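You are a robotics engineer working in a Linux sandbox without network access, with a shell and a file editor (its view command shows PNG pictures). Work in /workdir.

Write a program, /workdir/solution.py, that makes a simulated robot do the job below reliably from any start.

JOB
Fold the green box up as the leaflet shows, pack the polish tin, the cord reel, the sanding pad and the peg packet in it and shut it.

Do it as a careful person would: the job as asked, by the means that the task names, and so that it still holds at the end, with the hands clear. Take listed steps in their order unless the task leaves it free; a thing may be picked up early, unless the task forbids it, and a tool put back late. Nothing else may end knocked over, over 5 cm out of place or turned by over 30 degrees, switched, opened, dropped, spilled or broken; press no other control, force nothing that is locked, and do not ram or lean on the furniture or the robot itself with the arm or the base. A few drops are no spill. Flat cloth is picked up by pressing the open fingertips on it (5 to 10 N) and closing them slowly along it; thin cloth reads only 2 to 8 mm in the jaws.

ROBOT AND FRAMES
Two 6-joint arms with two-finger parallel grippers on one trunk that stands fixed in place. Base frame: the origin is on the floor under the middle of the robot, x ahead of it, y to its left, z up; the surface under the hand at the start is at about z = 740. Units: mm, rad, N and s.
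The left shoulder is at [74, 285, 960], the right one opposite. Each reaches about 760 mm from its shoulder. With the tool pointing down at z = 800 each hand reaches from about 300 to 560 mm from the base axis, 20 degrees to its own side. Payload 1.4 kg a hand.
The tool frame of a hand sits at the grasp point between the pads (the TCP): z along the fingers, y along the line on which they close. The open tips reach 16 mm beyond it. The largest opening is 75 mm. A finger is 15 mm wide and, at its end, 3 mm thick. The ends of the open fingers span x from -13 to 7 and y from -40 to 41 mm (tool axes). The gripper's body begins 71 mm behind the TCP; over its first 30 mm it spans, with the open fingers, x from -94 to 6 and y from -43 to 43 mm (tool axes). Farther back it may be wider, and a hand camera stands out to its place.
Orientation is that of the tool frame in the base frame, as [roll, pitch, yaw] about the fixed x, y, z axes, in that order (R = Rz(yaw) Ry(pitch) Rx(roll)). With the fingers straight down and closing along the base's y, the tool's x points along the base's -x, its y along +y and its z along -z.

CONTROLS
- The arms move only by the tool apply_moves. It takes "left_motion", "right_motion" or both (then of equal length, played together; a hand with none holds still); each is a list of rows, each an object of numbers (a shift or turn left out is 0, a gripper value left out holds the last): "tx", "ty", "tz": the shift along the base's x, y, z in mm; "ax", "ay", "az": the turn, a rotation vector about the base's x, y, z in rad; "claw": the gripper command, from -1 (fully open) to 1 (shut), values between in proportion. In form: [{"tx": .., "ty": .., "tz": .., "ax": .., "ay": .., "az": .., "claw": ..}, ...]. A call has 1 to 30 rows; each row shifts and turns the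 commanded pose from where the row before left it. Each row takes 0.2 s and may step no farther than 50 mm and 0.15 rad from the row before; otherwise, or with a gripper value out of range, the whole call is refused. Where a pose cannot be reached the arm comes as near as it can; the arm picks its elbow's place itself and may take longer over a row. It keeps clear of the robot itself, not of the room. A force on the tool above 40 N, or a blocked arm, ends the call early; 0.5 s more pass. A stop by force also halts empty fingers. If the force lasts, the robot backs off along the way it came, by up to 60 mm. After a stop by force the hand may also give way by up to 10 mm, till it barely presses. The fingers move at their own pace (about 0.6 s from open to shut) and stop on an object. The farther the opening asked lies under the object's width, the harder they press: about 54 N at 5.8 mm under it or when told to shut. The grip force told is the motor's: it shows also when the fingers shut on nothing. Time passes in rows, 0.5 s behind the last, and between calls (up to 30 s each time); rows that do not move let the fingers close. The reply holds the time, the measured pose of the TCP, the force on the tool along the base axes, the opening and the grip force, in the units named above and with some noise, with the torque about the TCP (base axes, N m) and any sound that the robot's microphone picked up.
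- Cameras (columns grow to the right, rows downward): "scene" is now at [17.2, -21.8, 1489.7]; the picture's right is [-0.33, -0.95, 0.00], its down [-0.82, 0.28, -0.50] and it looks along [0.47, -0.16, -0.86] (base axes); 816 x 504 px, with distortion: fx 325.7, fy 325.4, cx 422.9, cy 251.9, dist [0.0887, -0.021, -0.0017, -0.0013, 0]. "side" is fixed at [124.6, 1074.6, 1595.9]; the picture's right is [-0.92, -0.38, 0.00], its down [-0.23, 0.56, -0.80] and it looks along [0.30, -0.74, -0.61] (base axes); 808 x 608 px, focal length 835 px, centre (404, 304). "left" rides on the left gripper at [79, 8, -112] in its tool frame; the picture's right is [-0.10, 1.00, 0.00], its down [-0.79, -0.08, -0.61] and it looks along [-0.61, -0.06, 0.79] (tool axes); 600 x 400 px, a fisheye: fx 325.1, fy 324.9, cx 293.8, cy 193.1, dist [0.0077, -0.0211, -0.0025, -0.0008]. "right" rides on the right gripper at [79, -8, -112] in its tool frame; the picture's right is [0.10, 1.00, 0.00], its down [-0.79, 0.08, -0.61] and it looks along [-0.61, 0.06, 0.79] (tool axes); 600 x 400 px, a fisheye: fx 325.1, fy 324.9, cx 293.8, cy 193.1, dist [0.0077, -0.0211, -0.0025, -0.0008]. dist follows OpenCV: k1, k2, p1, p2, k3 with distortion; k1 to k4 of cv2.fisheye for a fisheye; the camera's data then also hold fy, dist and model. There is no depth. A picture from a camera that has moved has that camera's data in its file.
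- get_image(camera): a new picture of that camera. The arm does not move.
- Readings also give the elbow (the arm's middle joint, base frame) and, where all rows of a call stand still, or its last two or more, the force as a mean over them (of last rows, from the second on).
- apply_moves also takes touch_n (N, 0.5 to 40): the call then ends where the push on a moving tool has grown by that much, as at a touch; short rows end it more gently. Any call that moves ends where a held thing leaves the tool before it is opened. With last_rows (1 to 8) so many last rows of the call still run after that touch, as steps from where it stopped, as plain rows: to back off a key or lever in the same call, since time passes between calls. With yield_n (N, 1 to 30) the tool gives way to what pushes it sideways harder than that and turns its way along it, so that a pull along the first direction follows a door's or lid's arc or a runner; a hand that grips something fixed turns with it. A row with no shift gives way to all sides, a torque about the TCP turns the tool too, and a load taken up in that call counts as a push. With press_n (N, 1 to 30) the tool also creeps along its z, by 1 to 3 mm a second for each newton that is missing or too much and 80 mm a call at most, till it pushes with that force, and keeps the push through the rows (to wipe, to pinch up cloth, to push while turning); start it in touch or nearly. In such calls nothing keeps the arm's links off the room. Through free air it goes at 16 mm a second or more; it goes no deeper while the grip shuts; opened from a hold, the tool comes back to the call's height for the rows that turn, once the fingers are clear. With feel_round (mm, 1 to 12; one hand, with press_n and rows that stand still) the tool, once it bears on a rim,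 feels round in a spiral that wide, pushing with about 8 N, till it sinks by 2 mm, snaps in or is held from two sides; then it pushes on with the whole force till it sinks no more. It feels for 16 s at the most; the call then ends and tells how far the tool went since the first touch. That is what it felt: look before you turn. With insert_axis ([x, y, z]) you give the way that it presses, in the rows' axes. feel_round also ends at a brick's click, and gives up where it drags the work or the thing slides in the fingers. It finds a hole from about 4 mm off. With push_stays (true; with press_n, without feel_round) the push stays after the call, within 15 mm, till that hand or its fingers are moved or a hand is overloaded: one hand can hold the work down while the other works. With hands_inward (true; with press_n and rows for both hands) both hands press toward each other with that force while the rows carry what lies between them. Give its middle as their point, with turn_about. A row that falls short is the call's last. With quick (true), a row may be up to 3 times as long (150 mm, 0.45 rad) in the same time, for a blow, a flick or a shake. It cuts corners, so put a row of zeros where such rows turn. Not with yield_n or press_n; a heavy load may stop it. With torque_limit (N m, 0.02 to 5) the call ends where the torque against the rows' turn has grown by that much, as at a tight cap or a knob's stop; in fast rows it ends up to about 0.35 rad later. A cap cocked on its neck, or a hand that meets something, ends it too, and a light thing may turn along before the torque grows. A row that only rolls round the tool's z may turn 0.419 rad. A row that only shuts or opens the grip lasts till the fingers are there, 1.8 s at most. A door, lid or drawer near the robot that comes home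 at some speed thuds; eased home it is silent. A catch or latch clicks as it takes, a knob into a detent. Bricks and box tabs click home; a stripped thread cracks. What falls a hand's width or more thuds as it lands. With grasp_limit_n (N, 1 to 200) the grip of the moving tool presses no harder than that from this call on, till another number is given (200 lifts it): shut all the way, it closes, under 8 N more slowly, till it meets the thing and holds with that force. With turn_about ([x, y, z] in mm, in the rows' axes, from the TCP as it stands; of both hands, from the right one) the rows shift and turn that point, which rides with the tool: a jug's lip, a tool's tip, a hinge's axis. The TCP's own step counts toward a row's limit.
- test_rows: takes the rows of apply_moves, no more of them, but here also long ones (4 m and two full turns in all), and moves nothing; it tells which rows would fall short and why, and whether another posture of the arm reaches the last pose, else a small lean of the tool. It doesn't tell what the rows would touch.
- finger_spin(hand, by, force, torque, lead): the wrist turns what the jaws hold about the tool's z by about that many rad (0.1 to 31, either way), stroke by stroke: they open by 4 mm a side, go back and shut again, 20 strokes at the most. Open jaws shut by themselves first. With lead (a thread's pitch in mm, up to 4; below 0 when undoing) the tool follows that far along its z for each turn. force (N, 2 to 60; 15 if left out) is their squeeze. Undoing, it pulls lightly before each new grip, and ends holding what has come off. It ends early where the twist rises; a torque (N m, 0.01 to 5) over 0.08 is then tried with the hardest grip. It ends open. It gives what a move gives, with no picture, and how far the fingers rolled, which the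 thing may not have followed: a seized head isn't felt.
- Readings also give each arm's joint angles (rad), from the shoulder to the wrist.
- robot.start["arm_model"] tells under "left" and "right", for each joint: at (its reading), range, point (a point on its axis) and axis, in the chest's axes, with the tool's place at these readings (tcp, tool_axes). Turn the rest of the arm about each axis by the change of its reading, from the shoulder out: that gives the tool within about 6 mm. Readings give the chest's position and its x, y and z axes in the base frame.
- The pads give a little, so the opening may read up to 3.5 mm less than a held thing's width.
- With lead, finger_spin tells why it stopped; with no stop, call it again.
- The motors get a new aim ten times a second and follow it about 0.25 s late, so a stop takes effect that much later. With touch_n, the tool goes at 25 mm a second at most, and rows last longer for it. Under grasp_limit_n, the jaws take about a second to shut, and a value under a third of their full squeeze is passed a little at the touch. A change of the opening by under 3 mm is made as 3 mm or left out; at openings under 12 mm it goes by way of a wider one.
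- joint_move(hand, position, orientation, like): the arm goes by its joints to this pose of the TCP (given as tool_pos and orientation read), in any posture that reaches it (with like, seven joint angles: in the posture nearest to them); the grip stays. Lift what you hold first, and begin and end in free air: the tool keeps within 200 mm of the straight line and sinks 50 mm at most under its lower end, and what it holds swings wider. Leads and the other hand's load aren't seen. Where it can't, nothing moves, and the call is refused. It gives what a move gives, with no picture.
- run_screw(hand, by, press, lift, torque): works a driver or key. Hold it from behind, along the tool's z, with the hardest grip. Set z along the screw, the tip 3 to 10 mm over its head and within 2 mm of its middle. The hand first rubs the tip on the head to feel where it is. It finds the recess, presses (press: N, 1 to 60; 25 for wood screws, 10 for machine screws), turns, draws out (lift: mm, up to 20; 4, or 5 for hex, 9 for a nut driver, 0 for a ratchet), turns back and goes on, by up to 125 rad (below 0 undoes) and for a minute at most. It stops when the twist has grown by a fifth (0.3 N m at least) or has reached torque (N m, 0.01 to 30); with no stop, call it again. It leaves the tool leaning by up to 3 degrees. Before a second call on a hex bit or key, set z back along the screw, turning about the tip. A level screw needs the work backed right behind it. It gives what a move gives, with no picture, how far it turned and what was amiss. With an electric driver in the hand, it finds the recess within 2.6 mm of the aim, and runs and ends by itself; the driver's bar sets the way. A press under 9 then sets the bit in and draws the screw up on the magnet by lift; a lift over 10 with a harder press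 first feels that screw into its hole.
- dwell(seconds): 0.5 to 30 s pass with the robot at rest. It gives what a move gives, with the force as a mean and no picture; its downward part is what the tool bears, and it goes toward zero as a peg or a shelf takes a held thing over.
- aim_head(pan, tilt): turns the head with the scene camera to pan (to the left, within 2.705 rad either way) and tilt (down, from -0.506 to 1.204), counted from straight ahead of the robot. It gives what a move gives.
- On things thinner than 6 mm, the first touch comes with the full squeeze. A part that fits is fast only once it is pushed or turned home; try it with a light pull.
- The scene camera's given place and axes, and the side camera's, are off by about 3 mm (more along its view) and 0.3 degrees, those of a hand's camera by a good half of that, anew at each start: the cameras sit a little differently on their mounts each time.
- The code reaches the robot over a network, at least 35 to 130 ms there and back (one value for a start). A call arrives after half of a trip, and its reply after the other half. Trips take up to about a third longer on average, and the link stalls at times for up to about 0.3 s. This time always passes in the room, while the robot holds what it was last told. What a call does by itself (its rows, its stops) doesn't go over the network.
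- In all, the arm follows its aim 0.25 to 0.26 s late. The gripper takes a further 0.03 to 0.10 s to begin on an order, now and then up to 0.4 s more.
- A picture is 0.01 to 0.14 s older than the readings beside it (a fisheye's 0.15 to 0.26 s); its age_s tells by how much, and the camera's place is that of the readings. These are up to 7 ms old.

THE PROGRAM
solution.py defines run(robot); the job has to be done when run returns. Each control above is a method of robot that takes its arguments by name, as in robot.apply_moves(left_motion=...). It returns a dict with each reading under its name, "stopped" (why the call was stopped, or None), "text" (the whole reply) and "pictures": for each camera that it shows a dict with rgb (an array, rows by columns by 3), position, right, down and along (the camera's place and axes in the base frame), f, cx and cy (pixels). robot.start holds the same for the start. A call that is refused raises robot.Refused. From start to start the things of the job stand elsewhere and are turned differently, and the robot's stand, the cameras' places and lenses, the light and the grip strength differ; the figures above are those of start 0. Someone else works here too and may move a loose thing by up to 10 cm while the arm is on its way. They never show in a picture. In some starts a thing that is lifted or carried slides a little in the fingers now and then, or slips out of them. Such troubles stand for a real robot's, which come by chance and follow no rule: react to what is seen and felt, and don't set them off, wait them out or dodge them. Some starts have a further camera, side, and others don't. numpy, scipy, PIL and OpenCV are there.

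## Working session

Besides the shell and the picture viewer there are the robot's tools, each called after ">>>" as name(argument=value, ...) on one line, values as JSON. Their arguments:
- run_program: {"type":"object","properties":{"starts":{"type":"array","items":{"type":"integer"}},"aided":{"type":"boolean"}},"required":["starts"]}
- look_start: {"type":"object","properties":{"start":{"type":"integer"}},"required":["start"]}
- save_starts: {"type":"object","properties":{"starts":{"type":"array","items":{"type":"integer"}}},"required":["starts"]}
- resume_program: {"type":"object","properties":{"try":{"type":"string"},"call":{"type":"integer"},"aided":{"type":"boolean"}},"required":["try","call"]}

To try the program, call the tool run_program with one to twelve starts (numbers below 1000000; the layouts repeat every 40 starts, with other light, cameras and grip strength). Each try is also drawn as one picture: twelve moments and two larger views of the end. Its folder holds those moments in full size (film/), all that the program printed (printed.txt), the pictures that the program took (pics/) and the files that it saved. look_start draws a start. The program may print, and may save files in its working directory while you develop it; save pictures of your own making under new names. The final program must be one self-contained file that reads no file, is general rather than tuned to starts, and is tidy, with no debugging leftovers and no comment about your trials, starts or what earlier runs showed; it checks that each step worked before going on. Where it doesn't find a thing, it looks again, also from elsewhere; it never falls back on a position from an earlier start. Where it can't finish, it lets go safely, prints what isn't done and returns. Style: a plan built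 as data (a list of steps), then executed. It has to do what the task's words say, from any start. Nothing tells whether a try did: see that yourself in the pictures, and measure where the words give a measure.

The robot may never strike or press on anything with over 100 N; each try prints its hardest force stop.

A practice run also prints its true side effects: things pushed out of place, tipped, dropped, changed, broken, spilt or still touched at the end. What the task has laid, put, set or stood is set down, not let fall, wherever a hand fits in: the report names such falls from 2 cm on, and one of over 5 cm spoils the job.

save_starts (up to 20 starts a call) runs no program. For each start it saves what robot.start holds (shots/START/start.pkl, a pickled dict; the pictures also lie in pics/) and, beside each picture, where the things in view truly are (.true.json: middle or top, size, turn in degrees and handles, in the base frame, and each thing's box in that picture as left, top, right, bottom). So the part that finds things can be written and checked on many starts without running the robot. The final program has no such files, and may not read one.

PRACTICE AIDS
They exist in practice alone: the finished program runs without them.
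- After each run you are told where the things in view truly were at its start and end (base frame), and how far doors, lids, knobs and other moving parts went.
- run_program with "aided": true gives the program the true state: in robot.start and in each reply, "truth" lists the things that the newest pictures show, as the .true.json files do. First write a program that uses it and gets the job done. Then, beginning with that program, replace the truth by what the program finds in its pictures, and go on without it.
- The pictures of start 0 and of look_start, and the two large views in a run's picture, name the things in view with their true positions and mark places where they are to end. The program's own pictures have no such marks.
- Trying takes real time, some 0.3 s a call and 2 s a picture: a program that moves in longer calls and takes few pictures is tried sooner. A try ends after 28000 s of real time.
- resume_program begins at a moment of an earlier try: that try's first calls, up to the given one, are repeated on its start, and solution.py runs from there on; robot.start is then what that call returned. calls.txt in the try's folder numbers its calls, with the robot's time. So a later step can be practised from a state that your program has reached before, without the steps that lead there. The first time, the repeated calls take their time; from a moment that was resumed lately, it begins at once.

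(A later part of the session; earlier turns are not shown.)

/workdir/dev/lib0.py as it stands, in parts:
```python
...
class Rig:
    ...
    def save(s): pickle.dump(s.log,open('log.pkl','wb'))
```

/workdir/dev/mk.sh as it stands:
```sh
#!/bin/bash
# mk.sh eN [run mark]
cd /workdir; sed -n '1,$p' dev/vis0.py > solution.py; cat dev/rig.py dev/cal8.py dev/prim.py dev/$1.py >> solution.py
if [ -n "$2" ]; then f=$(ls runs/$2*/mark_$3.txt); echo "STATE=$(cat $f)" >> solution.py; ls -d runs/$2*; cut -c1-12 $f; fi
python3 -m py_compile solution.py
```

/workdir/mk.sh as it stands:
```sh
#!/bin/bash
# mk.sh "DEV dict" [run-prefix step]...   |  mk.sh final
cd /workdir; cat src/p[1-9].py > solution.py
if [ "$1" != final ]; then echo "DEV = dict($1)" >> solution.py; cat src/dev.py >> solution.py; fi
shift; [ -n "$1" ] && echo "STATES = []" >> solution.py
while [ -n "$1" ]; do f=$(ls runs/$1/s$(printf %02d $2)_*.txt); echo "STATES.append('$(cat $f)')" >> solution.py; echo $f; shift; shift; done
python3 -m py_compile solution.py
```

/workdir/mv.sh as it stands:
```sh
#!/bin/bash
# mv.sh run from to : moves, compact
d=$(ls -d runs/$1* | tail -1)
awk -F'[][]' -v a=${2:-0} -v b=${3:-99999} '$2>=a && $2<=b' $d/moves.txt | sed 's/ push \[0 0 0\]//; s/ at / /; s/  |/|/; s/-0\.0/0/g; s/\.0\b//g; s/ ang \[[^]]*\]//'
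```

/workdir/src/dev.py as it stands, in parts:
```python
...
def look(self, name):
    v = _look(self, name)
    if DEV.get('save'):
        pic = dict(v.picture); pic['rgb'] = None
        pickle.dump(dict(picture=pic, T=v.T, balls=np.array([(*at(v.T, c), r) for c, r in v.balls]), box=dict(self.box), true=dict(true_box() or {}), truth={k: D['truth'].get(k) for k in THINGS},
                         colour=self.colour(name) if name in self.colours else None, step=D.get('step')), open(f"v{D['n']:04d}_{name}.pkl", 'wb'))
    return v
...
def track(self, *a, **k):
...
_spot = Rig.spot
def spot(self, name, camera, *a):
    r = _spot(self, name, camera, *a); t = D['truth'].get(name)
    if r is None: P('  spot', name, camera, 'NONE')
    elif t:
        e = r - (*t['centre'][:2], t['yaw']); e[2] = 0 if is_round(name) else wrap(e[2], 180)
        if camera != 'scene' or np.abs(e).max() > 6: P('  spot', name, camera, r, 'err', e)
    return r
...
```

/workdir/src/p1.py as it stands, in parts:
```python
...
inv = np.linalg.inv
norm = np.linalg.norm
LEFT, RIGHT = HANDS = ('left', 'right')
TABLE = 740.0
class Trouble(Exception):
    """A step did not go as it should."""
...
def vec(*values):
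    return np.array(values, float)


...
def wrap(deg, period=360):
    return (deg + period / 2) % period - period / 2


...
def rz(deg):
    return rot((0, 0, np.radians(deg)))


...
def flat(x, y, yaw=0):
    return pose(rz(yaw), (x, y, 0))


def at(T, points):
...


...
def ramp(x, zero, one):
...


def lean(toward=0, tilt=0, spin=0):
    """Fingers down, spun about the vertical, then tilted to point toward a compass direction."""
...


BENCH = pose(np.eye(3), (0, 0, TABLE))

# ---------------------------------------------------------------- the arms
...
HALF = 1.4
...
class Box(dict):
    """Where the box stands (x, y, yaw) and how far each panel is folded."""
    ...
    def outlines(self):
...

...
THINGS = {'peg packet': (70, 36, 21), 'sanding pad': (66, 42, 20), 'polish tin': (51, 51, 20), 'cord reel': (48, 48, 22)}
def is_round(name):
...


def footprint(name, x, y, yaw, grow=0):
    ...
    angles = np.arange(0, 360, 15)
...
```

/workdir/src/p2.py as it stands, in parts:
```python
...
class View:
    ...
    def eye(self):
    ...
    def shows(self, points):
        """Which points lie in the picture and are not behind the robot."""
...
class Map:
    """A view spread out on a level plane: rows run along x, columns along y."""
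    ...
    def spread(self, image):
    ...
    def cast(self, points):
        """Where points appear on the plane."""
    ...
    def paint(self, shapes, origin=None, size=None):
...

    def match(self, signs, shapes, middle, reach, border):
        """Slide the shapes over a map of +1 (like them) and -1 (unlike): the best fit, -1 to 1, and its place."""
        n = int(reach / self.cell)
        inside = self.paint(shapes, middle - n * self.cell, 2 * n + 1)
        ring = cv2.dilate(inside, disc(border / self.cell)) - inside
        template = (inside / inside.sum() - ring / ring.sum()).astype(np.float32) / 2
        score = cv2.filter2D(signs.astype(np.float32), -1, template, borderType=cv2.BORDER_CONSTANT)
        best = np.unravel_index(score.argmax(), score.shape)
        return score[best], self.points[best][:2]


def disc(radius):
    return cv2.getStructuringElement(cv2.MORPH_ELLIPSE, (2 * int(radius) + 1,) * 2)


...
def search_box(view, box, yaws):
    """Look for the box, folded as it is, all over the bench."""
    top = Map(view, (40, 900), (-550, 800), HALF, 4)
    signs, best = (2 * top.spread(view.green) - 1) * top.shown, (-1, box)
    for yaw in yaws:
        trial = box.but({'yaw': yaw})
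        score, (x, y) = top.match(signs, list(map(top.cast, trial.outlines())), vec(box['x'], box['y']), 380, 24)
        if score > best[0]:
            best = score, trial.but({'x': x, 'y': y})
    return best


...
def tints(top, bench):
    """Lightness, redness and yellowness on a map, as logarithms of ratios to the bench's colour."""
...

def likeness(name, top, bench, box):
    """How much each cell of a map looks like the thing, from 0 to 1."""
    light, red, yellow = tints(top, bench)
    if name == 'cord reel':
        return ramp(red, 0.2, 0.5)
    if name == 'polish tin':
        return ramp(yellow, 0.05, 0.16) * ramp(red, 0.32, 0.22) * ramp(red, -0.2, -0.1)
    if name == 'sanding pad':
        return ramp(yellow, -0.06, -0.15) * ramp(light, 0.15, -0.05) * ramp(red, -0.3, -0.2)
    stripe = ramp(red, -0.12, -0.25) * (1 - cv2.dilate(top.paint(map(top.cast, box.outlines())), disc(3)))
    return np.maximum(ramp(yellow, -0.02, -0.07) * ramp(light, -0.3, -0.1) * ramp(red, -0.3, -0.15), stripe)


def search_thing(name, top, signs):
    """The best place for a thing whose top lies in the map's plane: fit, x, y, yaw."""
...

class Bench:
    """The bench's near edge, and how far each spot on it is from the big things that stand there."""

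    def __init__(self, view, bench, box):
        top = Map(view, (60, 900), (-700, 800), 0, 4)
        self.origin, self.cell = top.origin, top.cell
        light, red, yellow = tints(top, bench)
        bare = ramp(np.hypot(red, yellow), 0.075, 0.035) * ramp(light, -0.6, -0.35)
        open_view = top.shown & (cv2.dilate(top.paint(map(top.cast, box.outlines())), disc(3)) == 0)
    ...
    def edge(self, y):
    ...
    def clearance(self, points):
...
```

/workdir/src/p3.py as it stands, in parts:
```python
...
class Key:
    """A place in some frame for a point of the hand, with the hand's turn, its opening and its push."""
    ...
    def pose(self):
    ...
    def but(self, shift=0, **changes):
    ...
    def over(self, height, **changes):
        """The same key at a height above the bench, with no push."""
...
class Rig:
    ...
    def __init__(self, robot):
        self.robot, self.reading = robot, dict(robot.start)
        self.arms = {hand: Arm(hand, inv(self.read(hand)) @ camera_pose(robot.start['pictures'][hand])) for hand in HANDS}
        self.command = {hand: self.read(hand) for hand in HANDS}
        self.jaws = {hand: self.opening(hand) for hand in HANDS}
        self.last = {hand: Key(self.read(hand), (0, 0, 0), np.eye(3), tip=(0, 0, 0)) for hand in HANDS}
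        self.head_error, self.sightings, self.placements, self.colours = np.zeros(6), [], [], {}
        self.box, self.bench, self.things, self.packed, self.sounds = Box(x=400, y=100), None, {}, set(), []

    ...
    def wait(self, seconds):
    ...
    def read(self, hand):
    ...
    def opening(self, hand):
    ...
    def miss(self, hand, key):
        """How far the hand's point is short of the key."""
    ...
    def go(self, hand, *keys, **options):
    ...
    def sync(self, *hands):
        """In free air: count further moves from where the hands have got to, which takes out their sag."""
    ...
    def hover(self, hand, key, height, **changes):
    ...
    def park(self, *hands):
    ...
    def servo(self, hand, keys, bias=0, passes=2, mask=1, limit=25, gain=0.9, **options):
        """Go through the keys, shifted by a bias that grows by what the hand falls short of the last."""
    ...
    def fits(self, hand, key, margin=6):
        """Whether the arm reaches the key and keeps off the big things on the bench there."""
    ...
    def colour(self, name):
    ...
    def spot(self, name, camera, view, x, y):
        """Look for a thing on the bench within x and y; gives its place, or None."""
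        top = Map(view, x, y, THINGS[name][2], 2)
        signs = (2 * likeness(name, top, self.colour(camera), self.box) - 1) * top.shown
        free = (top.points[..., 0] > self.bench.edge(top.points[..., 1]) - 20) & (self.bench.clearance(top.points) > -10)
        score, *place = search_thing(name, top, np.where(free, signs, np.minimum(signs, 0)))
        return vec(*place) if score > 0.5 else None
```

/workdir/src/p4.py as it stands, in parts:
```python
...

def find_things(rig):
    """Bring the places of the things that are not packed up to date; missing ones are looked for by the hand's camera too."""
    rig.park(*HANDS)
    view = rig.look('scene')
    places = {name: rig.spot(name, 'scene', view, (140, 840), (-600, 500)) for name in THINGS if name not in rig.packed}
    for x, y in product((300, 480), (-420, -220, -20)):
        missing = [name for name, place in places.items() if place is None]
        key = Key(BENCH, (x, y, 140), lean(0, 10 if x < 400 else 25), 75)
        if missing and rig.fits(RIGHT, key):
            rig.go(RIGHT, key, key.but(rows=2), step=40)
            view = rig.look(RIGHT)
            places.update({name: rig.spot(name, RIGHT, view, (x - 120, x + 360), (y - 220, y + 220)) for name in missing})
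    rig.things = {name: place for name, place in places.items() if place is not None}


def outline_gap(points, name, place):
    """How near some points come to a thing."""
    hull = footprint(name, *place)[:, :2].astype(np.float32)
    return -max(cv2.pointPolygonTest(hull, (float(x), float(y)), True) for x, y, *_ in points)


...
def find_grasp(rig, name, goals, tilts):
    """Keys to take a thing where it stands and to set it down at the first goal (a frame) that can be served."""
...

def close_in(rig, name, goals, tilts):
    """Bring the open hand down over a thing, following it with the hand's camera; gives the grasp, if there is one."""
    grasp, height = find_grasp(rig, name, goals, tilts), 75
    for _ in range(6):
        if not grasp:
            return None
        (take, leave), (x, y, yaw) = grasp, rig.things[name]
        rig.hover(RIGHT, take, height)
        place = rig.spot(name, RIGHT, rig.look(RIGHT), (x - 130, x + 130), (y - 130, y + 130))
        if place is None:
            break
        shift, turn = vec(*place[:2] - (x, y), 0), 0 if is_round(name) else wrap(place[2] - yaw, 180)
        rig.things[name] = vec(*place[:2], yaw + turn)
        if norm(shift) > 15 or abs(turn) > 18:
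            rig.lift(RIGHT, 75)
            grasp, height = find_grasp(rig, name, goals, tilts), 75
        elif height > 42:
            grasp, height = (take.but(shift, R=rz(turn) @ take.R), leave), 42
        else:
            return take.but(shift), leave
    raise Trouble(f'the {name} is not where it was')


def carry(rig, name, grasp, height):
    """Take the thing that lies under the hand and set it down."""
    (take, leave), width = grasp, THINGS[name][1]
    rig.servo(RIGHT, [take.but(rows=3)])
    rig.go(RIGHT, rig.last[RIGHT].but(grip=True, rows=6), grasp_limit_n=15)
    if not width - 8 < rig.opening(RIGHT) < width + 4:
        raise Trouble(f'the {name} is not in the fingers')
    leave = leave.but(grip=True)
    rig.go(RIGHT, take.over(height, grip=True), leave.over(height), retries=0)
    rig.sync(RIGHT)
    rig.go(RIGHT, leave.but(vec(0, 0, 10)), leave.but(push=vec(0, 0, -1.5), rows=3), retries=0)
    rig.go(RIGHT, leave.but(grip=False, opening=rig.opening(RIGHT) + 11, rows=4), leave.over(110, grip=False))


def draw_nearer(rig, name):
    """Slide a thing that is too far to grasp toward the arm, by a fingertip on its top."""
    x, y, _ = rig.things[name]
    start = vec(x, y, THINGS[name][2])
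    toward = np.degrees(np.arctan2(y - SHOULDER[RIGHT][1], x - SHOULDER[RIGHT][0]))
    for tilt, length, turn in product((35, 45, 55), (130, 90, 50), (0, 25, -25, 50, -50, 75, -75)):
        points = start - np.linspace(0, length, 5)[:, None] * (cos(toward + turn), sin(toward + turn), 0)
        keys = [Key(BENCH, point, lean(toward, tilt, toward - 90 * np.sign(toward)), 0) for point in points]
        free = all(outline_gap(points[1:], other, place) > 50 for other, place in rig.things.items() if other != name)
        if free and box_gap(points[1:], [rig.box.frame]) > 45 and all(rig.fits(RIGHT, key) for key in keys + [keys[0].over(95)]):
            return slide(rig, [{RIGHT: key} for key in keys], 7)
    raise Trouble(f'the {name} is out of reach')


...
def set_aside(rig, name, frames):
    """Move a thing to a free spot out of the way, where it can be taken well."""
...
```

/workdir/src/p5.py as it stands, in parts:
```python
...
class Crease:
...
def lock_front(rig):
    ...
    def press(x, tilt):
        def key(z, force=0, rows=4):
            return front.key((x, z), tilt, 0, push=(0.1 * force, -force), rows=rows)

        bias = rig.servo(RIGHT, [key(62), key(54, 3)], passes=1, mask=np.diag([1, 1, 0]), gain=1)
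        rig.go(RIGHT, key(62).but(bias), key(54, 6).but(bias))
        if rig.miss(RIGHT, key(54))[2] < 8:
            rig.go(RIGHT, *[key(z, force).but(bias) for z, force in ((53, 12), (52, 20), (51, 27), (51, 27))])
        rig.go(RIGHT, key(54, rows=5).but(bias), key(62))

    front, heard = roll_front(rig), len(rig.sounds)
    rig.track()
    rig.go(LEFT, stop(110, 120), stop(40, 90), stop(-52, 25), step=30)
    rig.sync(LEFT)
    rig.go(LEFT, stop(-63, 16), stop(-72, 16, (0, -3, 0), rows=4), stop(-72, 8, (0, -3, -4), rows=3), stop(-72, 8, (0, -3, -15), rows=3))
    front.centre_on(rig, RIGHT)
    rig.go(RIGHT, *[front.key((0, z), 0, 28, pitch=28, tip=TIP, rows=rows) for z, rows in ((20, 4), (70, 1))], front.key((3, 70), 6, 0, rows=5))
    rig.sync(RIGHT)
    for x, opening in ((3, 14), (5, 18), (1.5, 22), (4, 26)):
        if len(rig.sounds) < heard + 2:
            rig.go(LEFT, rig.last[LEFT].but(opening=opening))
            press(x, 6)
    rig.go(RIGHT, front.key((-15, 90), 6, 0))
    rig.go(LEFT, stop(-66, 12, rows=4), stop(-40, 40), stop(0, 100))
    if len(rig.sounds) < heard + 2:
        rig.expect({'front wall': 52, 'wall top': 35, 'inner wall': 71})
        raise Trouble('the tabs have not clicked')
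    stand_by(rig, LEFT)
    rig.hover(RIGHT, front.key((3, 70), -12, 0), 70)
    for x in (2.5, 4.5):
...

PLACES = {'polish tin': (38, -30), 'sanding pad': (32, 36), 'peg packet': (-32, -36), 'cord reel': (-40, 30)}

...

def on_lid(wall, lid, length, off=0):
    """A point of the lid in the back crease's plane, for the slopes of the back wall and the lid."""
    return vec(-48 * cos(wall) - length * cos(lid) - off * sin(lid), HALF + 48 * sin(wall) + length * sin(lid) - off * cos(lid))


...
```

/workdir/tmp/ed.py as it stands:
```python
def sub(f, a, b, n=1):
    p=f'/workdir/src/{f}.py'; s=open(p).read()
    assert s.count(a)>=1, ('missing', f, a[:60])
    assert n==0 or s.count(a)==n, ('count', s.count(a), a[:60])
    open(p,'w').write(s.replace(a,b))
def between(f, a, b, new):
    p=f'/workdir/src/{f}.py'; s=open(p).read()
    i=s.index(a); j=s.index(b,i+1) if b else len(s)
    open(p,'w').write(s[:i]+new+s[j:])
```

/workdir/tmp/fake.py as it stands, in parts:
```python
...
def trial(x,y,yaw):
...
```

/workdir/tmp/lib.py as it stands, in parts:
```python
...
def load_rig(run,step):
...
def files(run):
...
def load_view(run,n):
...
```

```bash
cd /workdir; cat > /tmp/e.py <<'EOF'
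exec(open('tmp/ed.py').read())
sub('p5',"front.key((3, 70), 6, 0, rows=5))","front.key((3, 70), 0, 0, rows=5))")
sub('p5',"            press(x, 6)","            press(x, -2)")
between('p4','def close_in(rig','def draw_nearer','''def close_in(rig, name, goals, tilts):
    """Bring the open hand over a thing and check its place with the hand's camera; gives the grasp, if there is one."""
    for _ in range(5):
        grasp = find_grasp(rig, name, goals, tilts)
        if not grasp:
            return None
        (take, leave), (x, y, yaw) = grasp, rig.things[name]
        rig.hover(RIGHT, take, 75)
        rig.wait(0.5)
        place = rig.spot(name, RIGHT, rig.look(RIGHT), (x - 130, x + 130), (y - 130, y + 130))
        if place is None:
            break
        shift, turn = vec(*place[:2] - (x, y), 0), 0 if is_round(name) else wrap(place[2] - yaw, 180)
        rig.things[name] = vec(*place[:2], yaw + turn)
        if norm(shift) < 15 and abs(turn) < 18:
            return take.but(shift, R=rz(turn) @ take.R), leave
    raise Trouble(f'the {name} is not where it was')


def carry(rig, name, grasp, height):
    """Take the thing that lies under the hand and set it down."""
    (take, leave), width = grasp, THINGS[name][1]
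    rig.servo(RIGHT, [take.over(35), take.but(rows=3)], mask=LEVEL, limit=6)
    if rig.miss(RIGHT, take)[2] < -7:
        raise Trouble('the fingers have met something')
    rig.go(RIGHT, rig.last[RIGHT].but(grip=True, rows=6), grasp_limit_n=20)
    if not width - 8 < rig.opening(RIGHT) < width + 4:
        raise Trouble(f'the {name} is not in the fingers')
    leave = leave.but(grip=True)
    rig.go(RIGHT, take.over(height, grip=True), leave.over(height), retries=0)
    rig.sync(RIGHT)
    rig.go(RIGHT, leave.but(vec(0, 0, 10)), leave.but(push=vec(0, 0, -1.5), rows=3), retries=0)
    rig.go(RIGHT, leave.but(grip=False, opening=rig.opening(RIGHT) + 11, rows=4), leave.over(110, grip=False))


''')
for f in ('p4','p5'): sub(f,"np.diag([1, 1, 0])","LEVEL",0)
sub('p1',"BENCH = pose(np.eye(3), (0, 0, TABLE))","BENCH = pose(np.eye(3), (0, 0, TABLE))\nLEVEL = np.diag([1, 1, 0])")
between('p4','def find_things(rig):','def outline_gap','''def in_box(rig, place):
    return np.abs(at(inv(rig.box.frame), (*place[:2], TABLE))[:2]).max() < 72 and rig.box['front wall'] > 80


def find_things(rig):
    """Bring the places of the things up to date; missing ones are looked for by the hand's camera too."""
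    rig.park(*HANDS)
    view = rig.look('scene')
    places = {name: rig.spot(name, 'scene', view, (140, 840), (-600, 500)) for name in THINGS}
    for x, y in [(rig.box['x'] - 30, rig.box['y'] - 30), *product((300, 480), (-420, -220))]:
        missing = [name for name, place in places.items() if place is None]
        key = Key(BENCH, (x, y, 140), lean(0, 10 if x < 400 else 25), 75)
        if missing and rig.fits(RIGHT, key):
            rig.go(RIGHT, key, key.but(rows=2), step=40)
            view = rig.look(RIGHT)
            places.update({name: rig.spot(name, RIGHT, view, (x - 120, x + 360), (y - 220, y + 220)) for name in missing})
    rig.things = {name: place for name, place in places.items() if place is not None}


''')
between('p5','PLACES = {','def on_lid','''PLACES = {'polish tin': (39, -33), 'sanding pad': (36, 38), 'peg packet': (-39, -38), 'cord reel': (-46, 34)}


def pack(rig, name):
    for _ in range(4):
        rig.park(*HANDS)
        rig.track()
        find_things(rig)
        if name not in rig.things:
            raise Trouble(f'the {name} is not found')
        if in_box(rig, rig.things[name]):
            return
        grasp = close_in(rig, name, [rig.box.frame @ pose(np.eye(3), (*PLACES[name], 2 * HALF))], (20, 26, 15))
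        if grasp:
            carry(rig, name, grasp, 74)
        else:
            set_aside(rig, name, [rig.box.frame])
    raise Trouble(f'the {name} cannot be taken')


''')
sub('p3',"self.box, self.bench, self.things, self.packed, self.sounds = Box(x=400, y=100), None, {}, set(), []","self.box, self.bench, self.things, self.sounds = Box(x=400, y=100), None, {}, []")
EOF
python3 /tmp/e.py; ./mk.sh "save=1,cheat=1,tries=2,only=6,peek=('shut',),cam='scene',holder=0" 077_start8 20
```

```text
runs/077_start8/s20_696.txt
```

>>> resume_program(try="077_start8", call=696, aided=true)

```text
start 8: the program ran to its end; ended at 1060 s after 67 calls; force stops 0; side effects: none; picture: runs/078_start8/film.png
truly, at the start (base frame, mm): green box middle [384.0, -27.0, 741.0], turned 3.0 degrees; polish tin middle [382.0, -286.0, 750.0], turned 178.0 degrees; green box inside top [384.0, -25.0, 743.0], turned 3.0 degrees; cord reel middle [547.0, -278.0, 751.0], turned 79.0 degrees; sanding pad middle [291.0, -368.0, 750.0], turned -25.0 degrees; peg packet middle [245.0, -227.0, 750.0], turned 78.0 degrees; green box left side middle [274.0, -32.0, 741.0], turned to 0.0 degrees (shut 90.0, open 0.0); green box left back ear middle [269.0, 78.0, 741.0], turned to 0.0 degrees (shut 90.0, open 0.0); green box left front ear middle [280.0, -145.0, 741.0], turned to -0.0 degrees (shut 90.0, open 0.0); green box back wall middle [379.0, 84.0, 741.0], turned to -0.0 degrees (shut 90.0, open 0.0); green box front wall middle [390.0, -138.0, 741.0], turned to -0.0 degrees (shut 90.0, open 0.0); green box wall top middle [391.0, -165.0, 741.0], turned to -0.0 degrees (shut 90.0, open 0.0); green box left lid wing middle [273.0, 187.0, 741.0], turned to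 0.0 degrees (shut 90.0, open 0.0); green box inner wall middle [393.0, -192.0, 741.0], turned to 0.0 degrees (shut 90.0, open 0.0); green box right side middle [495.0, -21.0, 741.0], turned to 0.0 degrees (shut 90.0, open 0.0); green box lid middle [374.0, 189.0, 741.0], turned to 0.0 degrees (shut 90.0, open 0.0)
truly, at the end (base frame, mm): green box middle [373.0, 13.0, 741.0], turned 2.0 degrees; polish tin middle [413.0, -21.0, 753.0], turned 177.0 degrees; green box inside top [373.0, 14.0, 743.0], turned 2.0 degrees; cord reel middle [516.0, -333.0, 751.0], turned 80.0 degrees; sanding pad middle [404.0, 46.0, 753.0], turned 0.0 degrees; peg packet middle [424.0, -363.0, 750.0], turned 0.0 degrees; green box lid flap middle [361.0, 318.0, 759.0], turned to 64.8 degrees (shut 90.0, open 0.0); green box left lid wing middle [285.0, 229.0, 760.0], turned to 98.4 degrees (shut 90.0, open 0.0); green box lid middle [364.0, 229.0, 742.0], turned to -0.0 degrees (shut 90.0, open 0.0); green box wall top middle [377.0, -71.0, 789.0], turned to 91.8 degrees (shut 90.0, open 0.0); green box right lid wing middle [443.0, 235.0, 760.0], turned to 100.2 degrees (shut 90.0, open 0.0); green box front wall middle [377.0, -74.0, 766.0], turned to 89.4 degrees (shut 90.0, open 0.0); green box right front ear middle [434.0, -68.0, 765.0], turned to 89.6 degrees (shut 90.0, open 0.0); green box inner wall middle [376.0, -67.0, 766.0], turned to 87.3 degrees (shut 90.0, open 0.0); green box left front ear middle [319.0, -73.0, 766.0], turned to 89.6 degrees (shut 90.0, open 0.0); green work shorts middle [453.0, -714.0, 768.0], its own corners (two of the hem, then the upper outer ends) [[509.0, -660.0, 741.0], [490.0, -809.0, 741.0], [444.0, -748.0, 764.0], [387.0, -576.0, 742.0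]], the middle of its top edge [456.0, -635.0, 766.0], 22% lying open
truly, parts that move: green box left side turns from 90 (shut) to 0 (open) degrees: 0 at the start, 0 to 89.8 on the way, 89.6 at the end; green box left back ear turns from 90 (shut) to 0 (open) degrees: 0 at the start, 0 to 92.1 on the way, 91.7 at the end; green box left front ear turns from 90 (shut) to 0 (open) degrees: -0 at the start, -0 to 90.5 on the way, 89.6 at the end; green box back wall turns from 90 (shut) to 0 (open) degrees: -0 at the start, -0.8 to 0.2 on the way, 0 at the end; green box front wall turns from 90 (shut) to 0 (open) degrees: -0 at the start, -0 to 90.7 on the way, 89.4 at the end; green box wall top turns from 90 (shut) to 0 (open) degrees: -0 at the start, -0 to 93.7 on the way, 91.8 at the end; green box left lid wing turns from 90 (shut) to 0 (open) degrees: 0 at the start, 0 to 167.3 on the way, 98.4 at the end; green box inner wall turns from 90 (shut) to 0 (open) degrees: 0 at the start, 0 to 128.8 on the way, 87.3 at the end
```

```bash
cd /workdir; cat runs/078_start8/out.txt; ./mv.sh 078 $(grep "=== 24" runs/078_start8/out.txt | tr -d '[' | cut -d']' -f1)
```

```text
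[696] === 20 pack the polish tin t=972 real=0
[699]   track  at 373,14,2 err 3.9,-4.9,0.1 nfe=90(-5) ffe=90(-5) sh=0.93
[700]   spot peg packet scene [430.0 -372.0 -6.0] err [6.0 -9.0 -6.0]
[704]   spot polish tin right [428.0 -456.0 0.0] err [4.0 -3.0 0.0]
[711]   track  at 373,13,2 err 4.1,-5.8,0.1 tuc=65(-5) nfe=90(-5) ffe=90(-5) sh=0.91
[712]   spot peg packet scene [428.0 -372.0 -6.0] err [4.0 -9.0 -6.0]
[712]   spot polish tin scene [422.0 -26.0 0.0] err [9.0 -5.0 0.0]
[712] === 21 pack the sanding pad t=999 real=35
[713]   track  at 373,13,2 err 4.1,-5.5,0.1 tuc=65(-4) nfe=90(-6) ffe=90(-6) sh=0.92
[714]   spot peg packet scene [428.0 -372.0 -6.0] err [4.0 -9.0 -6.0]
[714]   spot polish tin scene [422.0 -26.0 0.0] err [9.0 -5.0 0.0]
[724]   spot sanding pad right [294.0 -370.0 156.0] err [3.0 -2.0 1.0]
[731]   track  at 373,13,2 err 4.0,-5.8,0.1 tuc=65(-4) nfe=90(-5) ffe=90(-5) sh=0.92
[732]   spot peg packet scene [428.0 -372.0 -6.0] err [4.0 -9.0 -6.0]
[732]   spot polish tin scene [422.0 -26.0 0.0] err [9.0 -5.0 0.0]
[736]   spot sanding pad right [430.0 -452.0 3.0] err [4.0 -2.0 3.0]
[744]   track  at 373,13,2 err 4.2,-5.9,0.2 tuc=65(-5) nfe=90(-5) ffe=90(-5) sh=0.92
[745]   spot peg packet scene [430.0 -372.0 -6.0] err [6.0 -9.0 -6.0]
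[745]   spot polish tin scene [422.0 -26.0 0.0] err [9.0 -5.0 0.0]
[745] === 22 pack the peg packet t=1044 real=96
[746]   track  at 373,13,2 err 4.2,-5.8,0.2 WT=92(+5) tuc=65(-5) nfe=90(-5) ffe=90(-6) sh=0.93
[747]   spot peg packet scene [430.0 -372.0 -6.0] err [6.0 -9.0 -6.0]
[747]   spot polish tin scene [422.0 -26.0 0.0] err [9.0 -5.0 0.0]
[751]   spot peg packet right NONE
[751]   TROUBLE the peg packet is not where it was
[757]   track  at 373,13,2 err 4.0,-5.8,0.1 WT=92(+5) tuc=65(-5) nfe=90(-6) ffe=90(-5) sh=0.91
[758]   track  at 373,13,2 err 4.1,-5.8,0.2 tuc=65(-5) nfe=90(-5) ffe=90(-6) sh=0.93
[759]   spot peg packet scene [430.0 -372.0 -6.0] err [6.0 -9.0 -6.0]
[759]   spot polish tin scene [422.0 -26.0 0.0] err [9.0 -5.0 0.0]
[763]   spot peg packet right NONE
[763]   TROUBLE the peg packet is not where it was
[763] FAILED pack the peg packet the peg packet is not where it was
[697] L 12 [-82 413 170] miss [-1.3 -0.4 1.4] F [-1 0 0] lag 0 2 o 75 
[698] R 12 [-112 -426 170] miss [4.2 -2.9 3.6] F [-4 2 -1] lag 0 6 o 74.7 
[702] R 5 [34 -469 75] miss [2.4 -4.2 1.6] F [2 -2 0] lag 0 5 o 74.7 
[705] R 5 [34 -467 8] miss [0.7 0.6 -1.7] F [1 -1 2] lag 0 2 o 74.7 
[706] R 6 [34 -467 8] miss [1.2 0.3 0] F [-1 0 1] lag 0 1 o 50.4 
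[707] R 26 [39 -33 74] miss [1.6 2.8 1] F [-4 -4 -2] lag 1 3 o 50.1 
[708] R 6 [39 -33 11] miss [0.9 -0.4 -1.3] push [0 0 -2] F [1 -1 0] lag 0 8 o 50.1 
[709] R 9 [39 -33 110] miss [0.7 -1.1 1.9] F [4 2 0] lag 0 2 o 61.2 
[710] R 10 [-113 -425 170] miss [0.6 0.6 0.5] F [0 1 -1] lag 0 1 o 75 
[722] R 4 [-97 -378 75] miss [-1 -1.7 -3.5] F [1 -1 1] lag 0 4 o 75 
[725] R 6 [-97 -374 8] miss [-0.9 0.8 0.8] F [-2 0 1] lag 0 1 o 75 
[726] R 6 [-97 -374 8] miss [0.1 1 1.3] F [1 0 0] lag 0 2 o 41.7 
[727] R 11 [36 -464 45] miss [0.3 -0.3 1.3] F [-1 2 -1] lag 0 1 o 41.4 
[728] R 5 [36 -464 8] miss [0.9 -1.7 -2.2] push [0 0 -2] F [-1 0 3] lag 1 6 o 41.4 
[729] R 10 [36 -464 110] miss [1.6 -0.2 2.6] F [0 0 -1] lag 0 3 o 52.5 
[730] R 4 [-113 -424 170] miss [-3 1.1 0.8] F [2 -2 1] lag 0 3 o 75 
[734] R 5 [36 -463 75] miss [2.6 2.4 -0.2] F [-4 2 0] lag 0 3 o 75 
[737] R 6 [36 -461 8] miss [-2.3 -0.6 -1.3] F [0 0 2] lag 0 3 o 75 
[738] R 3 [34 -461 8] miss [-2.9 -1.2 -0.1] F [0 0 0] lag 0 3 o 75 
[739] R 6 [34 -461 8] miss [-2.3 -1.5 1] F [2 0 2] lag 0 3 o 41.7 
[740] R 29 [36 38 74] miss [-3.2 -2.3 -0.7] F [-4 -5 0] lag 0 4 o 41.7 
[741] R 6 [36 38 11] miss [2.3 2.8 -0.1] push [0 0 -2] F [-4 -5 3] lag 0 6 o 41.7 
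[742] R 9 [36 38 110] miss [0.6 2.3 5.4] F [1 2 0] lag 0 6 o 53.4 
[743] R 11 [-113 -423 170] miss [0 -0.5 2] F [-2 1 0] lag 0 2 o 73.2 
[749] R 5 [38 -381 75] miss [0.9 -0.8 -0.5] F [-4 0 1] lag 0 1 o 73.2 
[752] L 5 [-81 417 168] miss [-0.7 -0.7 0.9] F [0 0 0] lag 0 1 o 75 
[753] R 5 [38 -380 76] miss [0.1 0.3 0.2] F [-1 0 0] lag 0 0 o 73.2 
[754] L 1 [-82 416 170] miss [-1 -0.1 2.7] F [-2 -1 0] lag 0 3 o 75 
[755] R 5 [38 -380 110] miss [0.5 -0.3 4.6] F [1 -1 -1] lag 0 5 o 73.2 
[756] R 4 [-113 -423 170] miss [-1.5 3 1.8] F [3 -1 0] lag 0 4 o 73.2 
[761] R 5 [39 -381 75] miss [0.2 1 1.7] F [-3 1 1] lag 0 2 o 73.2 
```

```bash
cd /workdir; cat > /tmp/t.py <<'EOF'
exec(open('tmp/lib.py').read())
run='078_start8'; rig=load_rig(run,22)
print([(n,c[2]) for n,c in files(run).items()])
view,d=load_view(run,751); x,y=430,-372
top=Map(view,(x-130,x+130),(y-130,y+130),21,2)
L=likeness('peg packet',top,d['colour'],rig.box); signs=(2*L-1)*top.shown
print(search_thing('peg packet',top,signs), d['colour'])
l,r,ye=tints(top,d['colour'])
big=lambda a: cv2.resize(a,None,fx=3,fy=3,interpolation=cv2.INTER_NEAREST)
a=big(top.spread(view.rgb)).astype(np.uint8); b=big(np.dstack([(signs+1)*127]*3)).astype(np.uint8)
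im=np.zeros((400,600+780,3),np.uint8); im[:,:600]=view.picture['rgb']; im[:390,600:990]=a; im[:390,990:]=b
Image.fromarray(im).save('tmp/a.png')
EOF
python3 /tmp/t.py
```

```text
[(699, 'scene'), (700, 'scene'), (704, 'right'), (711, 'scene'), (712, 'scene'), (713, 'scene'), (714, 'scene'), (724, 'right'), (731, 'scene'), (732, 'scene'), (736, 'right'), (744, 'scene'), (745, 'scene'), (746, 'scene'), (747, 'scene'), (751, 'right'), (757, 'scene'), (758, 'scene'), (759, 'scene'), (763, 'right')]
[0.5 432.0 -366.0 3.0] [186.5 167.5 145.3]
```

View /workdir/tmp/a.png

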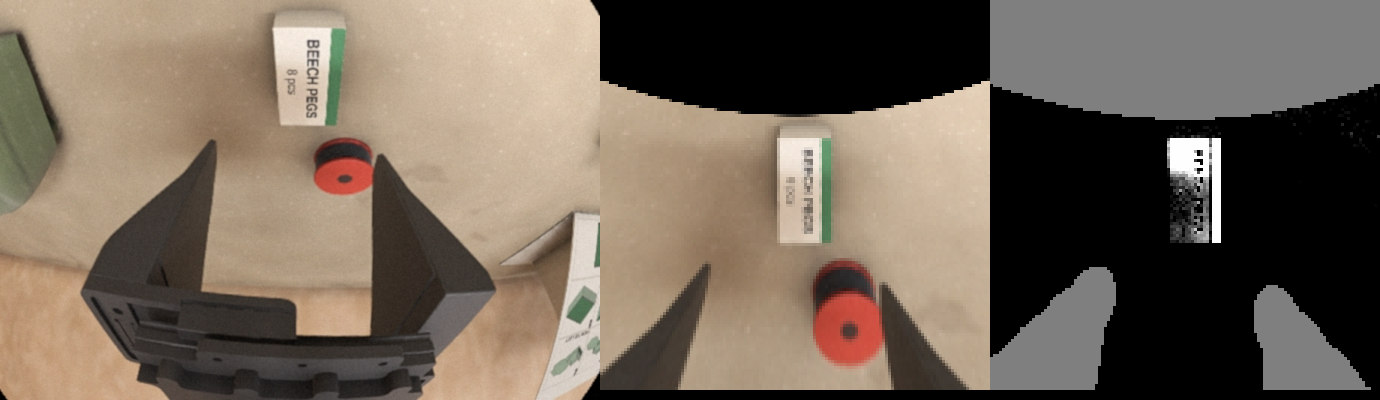

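```bash
cd /workdir; ls -d runs/0[5-7]* | tr '\n' ' '; ls shots | wc -l; cat > tmp/ds.py <<'EOF'
exec(open('tmp/lib.py').read())
import collections
items=[]; cnt=collections.Counter()
for r in sorted(glob.glob('runs/0*')):
    run=r[5:]
    if not glob.glob(r+'/v*.pkl'): continue
    try: fs=files(run)
    except Exception as e: print(run,e); continue
    seen=set()
    for n,(v,p,cam) in fs.items():
        d=pickle.load(open(v,'rb'))
        if d.get('colour') is None or not d.get('truth'): continue
        st=d.get('step') or ''
        if cam=='left' or not ('clear' in st or 'pack' in st or (cam=='right' and st=='calibrate')): continue
        key=(cam,)+tuple(tuple(np.round(t['centre'][:2],-1)) for t in d['truth'].values() if t)+(tuple(np.round(d['T'][:3,3],-1)),)
        if key in seen: continue
        seen.add(key); items.append((run,n,cam,st)); cnt[cam,st[:5]]+=1
print(cnt); pickle.dump(items,open('tmp/items.pkl','wb'))
EOF
python3 tmp/ds.py
```

```text
runs/050_start8 runs/051_start8 runs/052_start8 runs/053_start8 runs/054_start8 runs/055_start8 runs/056_start8 runs/057_start8 runs/058_start8 runs/059_start8 runs/060_start8 runs/061_start0 runs/062_start0 runs/062_start4 runs/062_start8 runs/063_start4 runs/064_start8 runs/065_start0 runs/065_start24 runs/065_start4 runs/065_start7 runs/065_start8 runs/066_start0 runs/067_start0 runs/068_start0 runs/068_start12 runs/068_start2 runs/068_start24 runs/068_start4 runs/068_start8 runs/069_start12 runs/070_start12 runs/071_start1 runs/071_start12 runs/071_start24 runs/071_start28 runs/071_start3 runs/071_start4 runs/071_start5 runs/071_start8 runs/072_start8 runs/073_start8 runs/074_start8 runs/075_start8 runs/076_start8 runs/077_start8 runs/078_start8 40
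Counter({('right', 'calib'): 150, ('right', 'clear'): 123, ('scene', 'clear'): 96, ('right', 'pack '): 5, ('scene', 'pack '): 4})
```

```bash
cd /workdir; cat > tmp/ev.py <<'EOF'
exec(open('tmp/lib.py').read())
items=pickle.load(open('tmp/items.pkl','rb'))
names=sys.argv[1].split(',') if len(sys.argv)>1 else list(THINGS); names=[n for n in THINGS if any(w in n for w in names)]
rigs={}; res={}; tiles=[]
for run,n,cam,st in items:
    if st=='calibrate' and n%3: continue
    view,d=load_view(run,n)
    if run not in rigs:
        rigs[run]=load_rig(run,int(sorted(glob.glob(f'runs/{run}/s[0-9][0-9]_*'))[-1].split('/s')[-1][:2]))
    rig=rigs[run]; rig.box=Box(d['box']); rig.colours[cam]=[d['colour']]
    for name in names:
        t=d['truth'].get(name)
        if not t or abs(t['centre'][2]-751)>3.5: continue
        x,y=t['centre'][:2]; pts=footprint(name,x,y,t['yaw'])+(0,0,TABLE+21)
        if view.shows(pts).mean()<0.9 or norm(view.eye-pts[0])>(420 if cam=='right' else 2000): continue
        win=((x-120,x+140),(y-140,y+120)) if cam=='right' else ((140,840),(-600,500))
        top=Map(view,*win,THINGS[name][2],2)
        signs=(2*likeness(name,top,d['colour'],rig.box)-1)*top.shown
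        free=(top.points[...,0]>rig.bench.edge(top.points[...,1])-20)&(rig.bench.clearance(top.points)>-10)
        signs=np.where(free,signs,np.minimum(signs,0))
        s=search_thing(name,top,signs); e=s[1:]-(x,y,t['yaw']); e[2]=0 if is_round(name) else wrap(e[2],180)
        neg=search_thing(name,top,np.where(norm(top.points[...,:2]-(x,y),axis=-1)<60,-1,signs))[0]
        res.setdefault((name,cam),[]).append((s[0],norm(e[:2]),abs(e[2]),neg))
        if s[0]<0.6 or norm(e[:2])>13 or neg>0.5:
            m=Map(view,(x-60,x+60),(y-60,y+60),21,1); a=m.spread(view.rgb).astype(np.uint8); b=np.dstack([likeness(name,m,d['colour'],rig.box)*255*m.shown]*3).astype(np.uint8)
            im=np.ascontiguousarray(np.hstack([a,b])); cv2.putText(im,f'{run[1:3]}/{run[9:]} {n} {s[0]:.2f} e{norm(e[:2]):.0f} n{neg:.2f}',(2,12),0,0.42,(255,0,0),1); tiles.append(im)
for k,v in res.items():
    v=np.array(v); print(k,len(v),'score min/p10/med %.2f %.2f %.2f'%(v[:,0].min(),*np.percentile(v[:,0],(10,50))),'err med/p90/max',np.percentile(v[:,1],(50,90,100)),'ang',np.percentile(v[:,2],(90,100)),'neg p90/max %.2f %.2f'%tuple(np.percentile(v[:,3],(90,100))))
tiles=tiles[::max(1,len(tiles)//36+1)] if len(tiles)>36 else tiles
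while len(tiles)%6 or not tiles: tiles.append(np.zeros((120,240,3),np.uint8))
Image.fromarray(np.vstack([np.hstack(tiles[i:i+6]) for i in range(0,len(tiles),6)])).save('tmp/a.png')
EOF
time python3 tmp/ev.py
```

```text
('peg packet', 'scene') 97 score min/p10/med 0.44 0.58 0.73 err med/p90/max [3.2 9.8 10.8] ang [6.0 9.0] neg p90/max 0.52 0.53
('sanding pad', 'scene') 96 score min/p10/med 0.73 0.75 0.78 err med/p90/max [3.6 6.5 9.4] ang [6.0 9.0] neg p90/max 0.31 0.58
('polish tin', 'scene') 100 score min/p10/med 0.57 0.81 0.90 err med/p90/max [2.8 6.7 10.3] ang [0.0 0.0] neg p90/max 0.37 0.39
('cord reel', 'scene') 100 score min/p10/med 0.70 0.73 0.78 err med/p90/max [4.1 7.8 9.0] ang [0.0 0.0] neg p90/max 0.23 0.23
('polish tin', 'right') 68 score min/p10/med 0.67 0.78 0.90 err med/p90/max [4.5 16.8 35.4] ang [0.0 0.0] neg p90/max 0.26 0.32
('cord reel', 'right') 63 score min/p10/med 0.16 0.65 0.82 err med/p90/max [4.5 27.6 57.3] ang [0.0 0.0] neg p90/max 0.25 0.26
('peg packet', 'right') 50 score min/p10/med 0.31 0.42 0.60 err med/p90/max [6.2 15.3 69.1] ang [12.3 87.0] neg p90/max 0.35 0.50
('sanding pad', 'right') 36 score min/p10/med 0.50 0.68 0.80 err med/p90/max [4.5 15.9 34.2] ang [6.0 6.0] neg p90/max 0.27 0.47
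real	2m44.138s
user	2m41.770s
sys	0m2.787s
```

View /workdir/tmp/a.png

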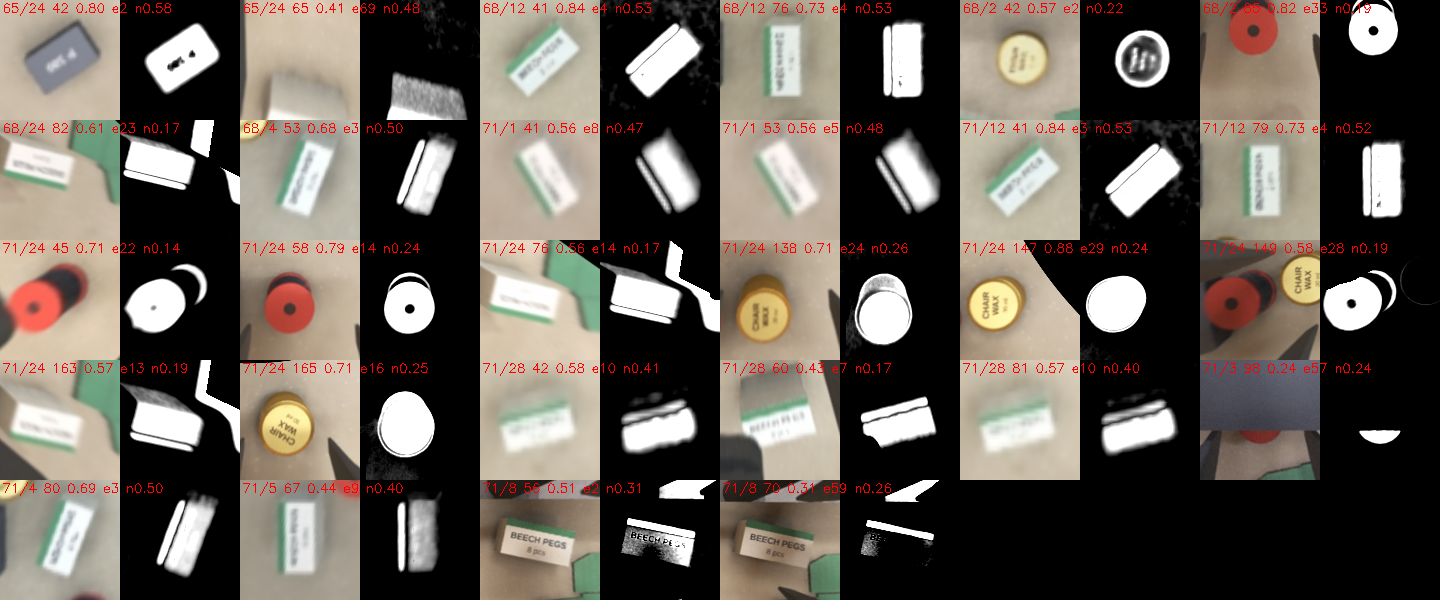

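```bash
cd /workdir; cat > /tmp/e.py <<'EOF'
exec(open('tmp/ed.py').read())
between('p2','    def match(self, signs, shapes','def disc(radius)','''    def match(self, signs, shapes, middle, reach, border):
        """Slide the shapes over a map of +1 (like them) and -1 (unlike): how well they fit at each cell, -1 to 1."""
        n = int(reach / self.cell)
        inside = self.paint(shapes, middle - n * self.cell, 2 * n + 1)
        ring = cv2.dilate(inside, disc(border / self.cell)) - inside
        template = (inside / inside.sum() - ring / ring.sum()).astype(np.float32) / 2
        return cv2.filter2D(signs.astype(np.float32), -1, template, borderType=cv2.BORDER_CONSTANT)

    def peak(self, scores):
        best = np.unravel_index(scores.argmax(), scores.shape)
        return scores[best], *self.points[best][:2]


''')
sub('p2',"score, (x, y) = top.match(signs, list(map(top.cast, trial.outlines())), vec(box['x'], box['y']), 380, 24)","score, x, y = top.peak(top.match(signs, list(map(top.cast, trial.outlines())), vec(box['x'], box['y']), 380, 24))")
between('p2','def likeness(name','class Bench','''def unshaded(top, bench):
    """The tints, counted from the bare bench near each cell, since shadows change its colour."""
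    light, red, yellow = maps = tints(top, bench)
    bare = (top.shown & (light > -1) & (np.abs(red - 0.06) < 0.11) & (np.abs(yellow - 0.07) < 0.1)).astype(np.float32)

    def blur(image):
        return cv2.GaussianBlur(image, (0, 0), 25 / top.cell)
    return [tint - blur(tint * bare) / (blur(bare) + 0.03) for tint in maps]


def likeness(name, top, bench, box):
    """How much each cell of a map looks like the thing, from 0 to 1; and the same for the packet's green stripe."""
    light, red, yellow = unshaded(top, bench)
    stripe = ramp(red, -0.06, -0.18) * (1 - cv2.dilate(top.paint(map(top.cast, box.outlines())), disc(2)))
    return {'cord reel': ramp(red, 0.2, 0.5),
            'polish tin': ramp(yellow, 0.05, 0.16) * ramp(red, 0.32, 0.22) * ramp(red, -0.2, -0.1),
            'sanding pad': ramp(yellow, -0.06, -0.15) * ramp(light, 0.15, -0.05) * ramp(red, -0.3, -0.2),
            'peg packet': np.maximum(ramp(yellow, -0.015, -0.06) * ramp(light, -0.25, -0.05) * ramp(red, -0.3, -0.15), stripe)}[name], stripe


def search_thing(name, top, signs, stripe):
    """The best place for a thing whose top lies in the map's plane: fit, x, y, yaw."""
    def fit(yaw, middle, depth):
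        outline = footprint(name, *middle, yaw) + (0, 0, TABLE + top.z)
        scores = top.match(signs, [top.cast(np.r_[outline, outline - (0, 0, depth)])], middle, 90, 8)
        for side in (-1, 1) if name == 'peg packet' else ():
            band = at(flat(*middle, yaw), [(x, side * y, 0) for x in (-35, 35) for y in (11.5, 17.5)])
            scores = np.maximum(scores, 0.75 * scores + 0.5 * top.match(stripe, [band], middle, 60, 8))
        return *top.peak(scores), yaw

    _, x, y, yaw = max(fit(yaw, top.points[..., :2].mean((0, 1)), 0) for yaw in range(0, 1 if is_round(name) else 180, 15))
    turns = [0] if is_round(name) else np.arange(-15, 16, 3)
    return vec(*max(fit(yaw + turn, vec(x, y), 0 if name == 'cord reel' else THINGS[name][2]) for turn in turns))


''')
between('p3','        signs = (2 * likeness(name','        return vec(*place) if','''        free = (top.points[..., 0] > self.bench.edge(top.points[..., 1]) - 20) & (self.bench.clearance(top.points) > -10)
        signs = [(2 * like * free - 1) * top.shown for like in likeness(name, top, self.colour(camera), self.box)]
        score, *place = search_thing(name, top, *signs)
''')
s=open('tmp/ev.py').read()
a=s.index("        signs=(2*likeness"); b=s.index("        res.setdefault")
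s=s[:a]+'''        free=(top.points[...,0]>rig.bench.edge(top.points[...,1])-20)&(rig.bench.clearance(top.points)>-10)
        signs=[(2*like*free-1)*top.shown for like in likeness(name,top,d['colour'],rig.box)]
        s=search_thing(name,top,*signs); e=s[1:]-(x,y,t['yaw']); e[2]=0 if is_round(name) else wrap(e[2],180)
        neg=search_thing(name,top,*[np.where(norm(top.points[...,:2]-(x,y),axis=-1)<60,-1,g) for g in signs])[0]
'''+s[b:]
s=s.replace("likeness(name,m,d['colour'],rig.box)*255","likeness(name,m,d['colour'],rig.box)[0]*255").replace("if st=='calibrate' and n%3: continue","if (st=='calibrate' or cam=='scene' and 'pack' not in st) and n%3: continue")
open('tmp/ev.py','w').write(s)
EOF
python3 /tmp/e.py; sed -i 's/^def spot(self, name, camera, \*a):/def spot(self, name, camera, *a):/' src/dev.py; time python3 tmp/ev.py
```

```text
('peg packet', 'scene') 30 score min/p10/med 0.78 0.91 0.97 err med/p90/max [3.2 7.3 9.4] ang [1.0 2.0] neg p90/max 0.60 0.60
('sanding pad', 'scene') 29 score min/p10/med 0.73 0.75 0.77 err med/p90/max [3.6 7.1 9.4] ang [6.0 6.0] neg p90/max 0.30 0.59
('polish tin', 'scene') 31 score min/p10/med 0.34 0.45 0.91 err med/p90/max [3.6 7.1 11.4] ang [0.0 0.0] neg p90/max 0.22 0.27
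('cord reel', 'scene') 31 score min/p10/med 0.72 0.75 0.79 err med/p90/max [4.1 7.8 8.5] ang [0.0 0.0] neg p90/max 0.23 0.23
('polish tin', 'right') 68 score min/p10/med 0.69 0.82 0.92 err med/p90/max [4.5 16.8 36.1] ang [0.0 0.0] neg p90/max 0.26 0.32
('cord reel', 'right') 63 score min/p10/med 0.15 0.65 0.82 err med/p90/max [4.5 27.4 57.3] ang [0.0 0.0] neg p90/max 0.25 0.26
('peg packet', 'right') 50 score min/p10/med 0.63 0.74 1.01 err med/p90/max [4.5 14.7 84.2] ang [1.0 1.0] neg p90/max 0.36 0.69
('sanding pad', 'right') 36 score min/p10/med 0.48 0.66 0.81 err med/p90/max [4.5 16.1 33.1] ang [6.0 88.0] neg p90/max 0.28 0.29
real	1m39.387s
user	1m38.439s
sys	0m1.000s
```

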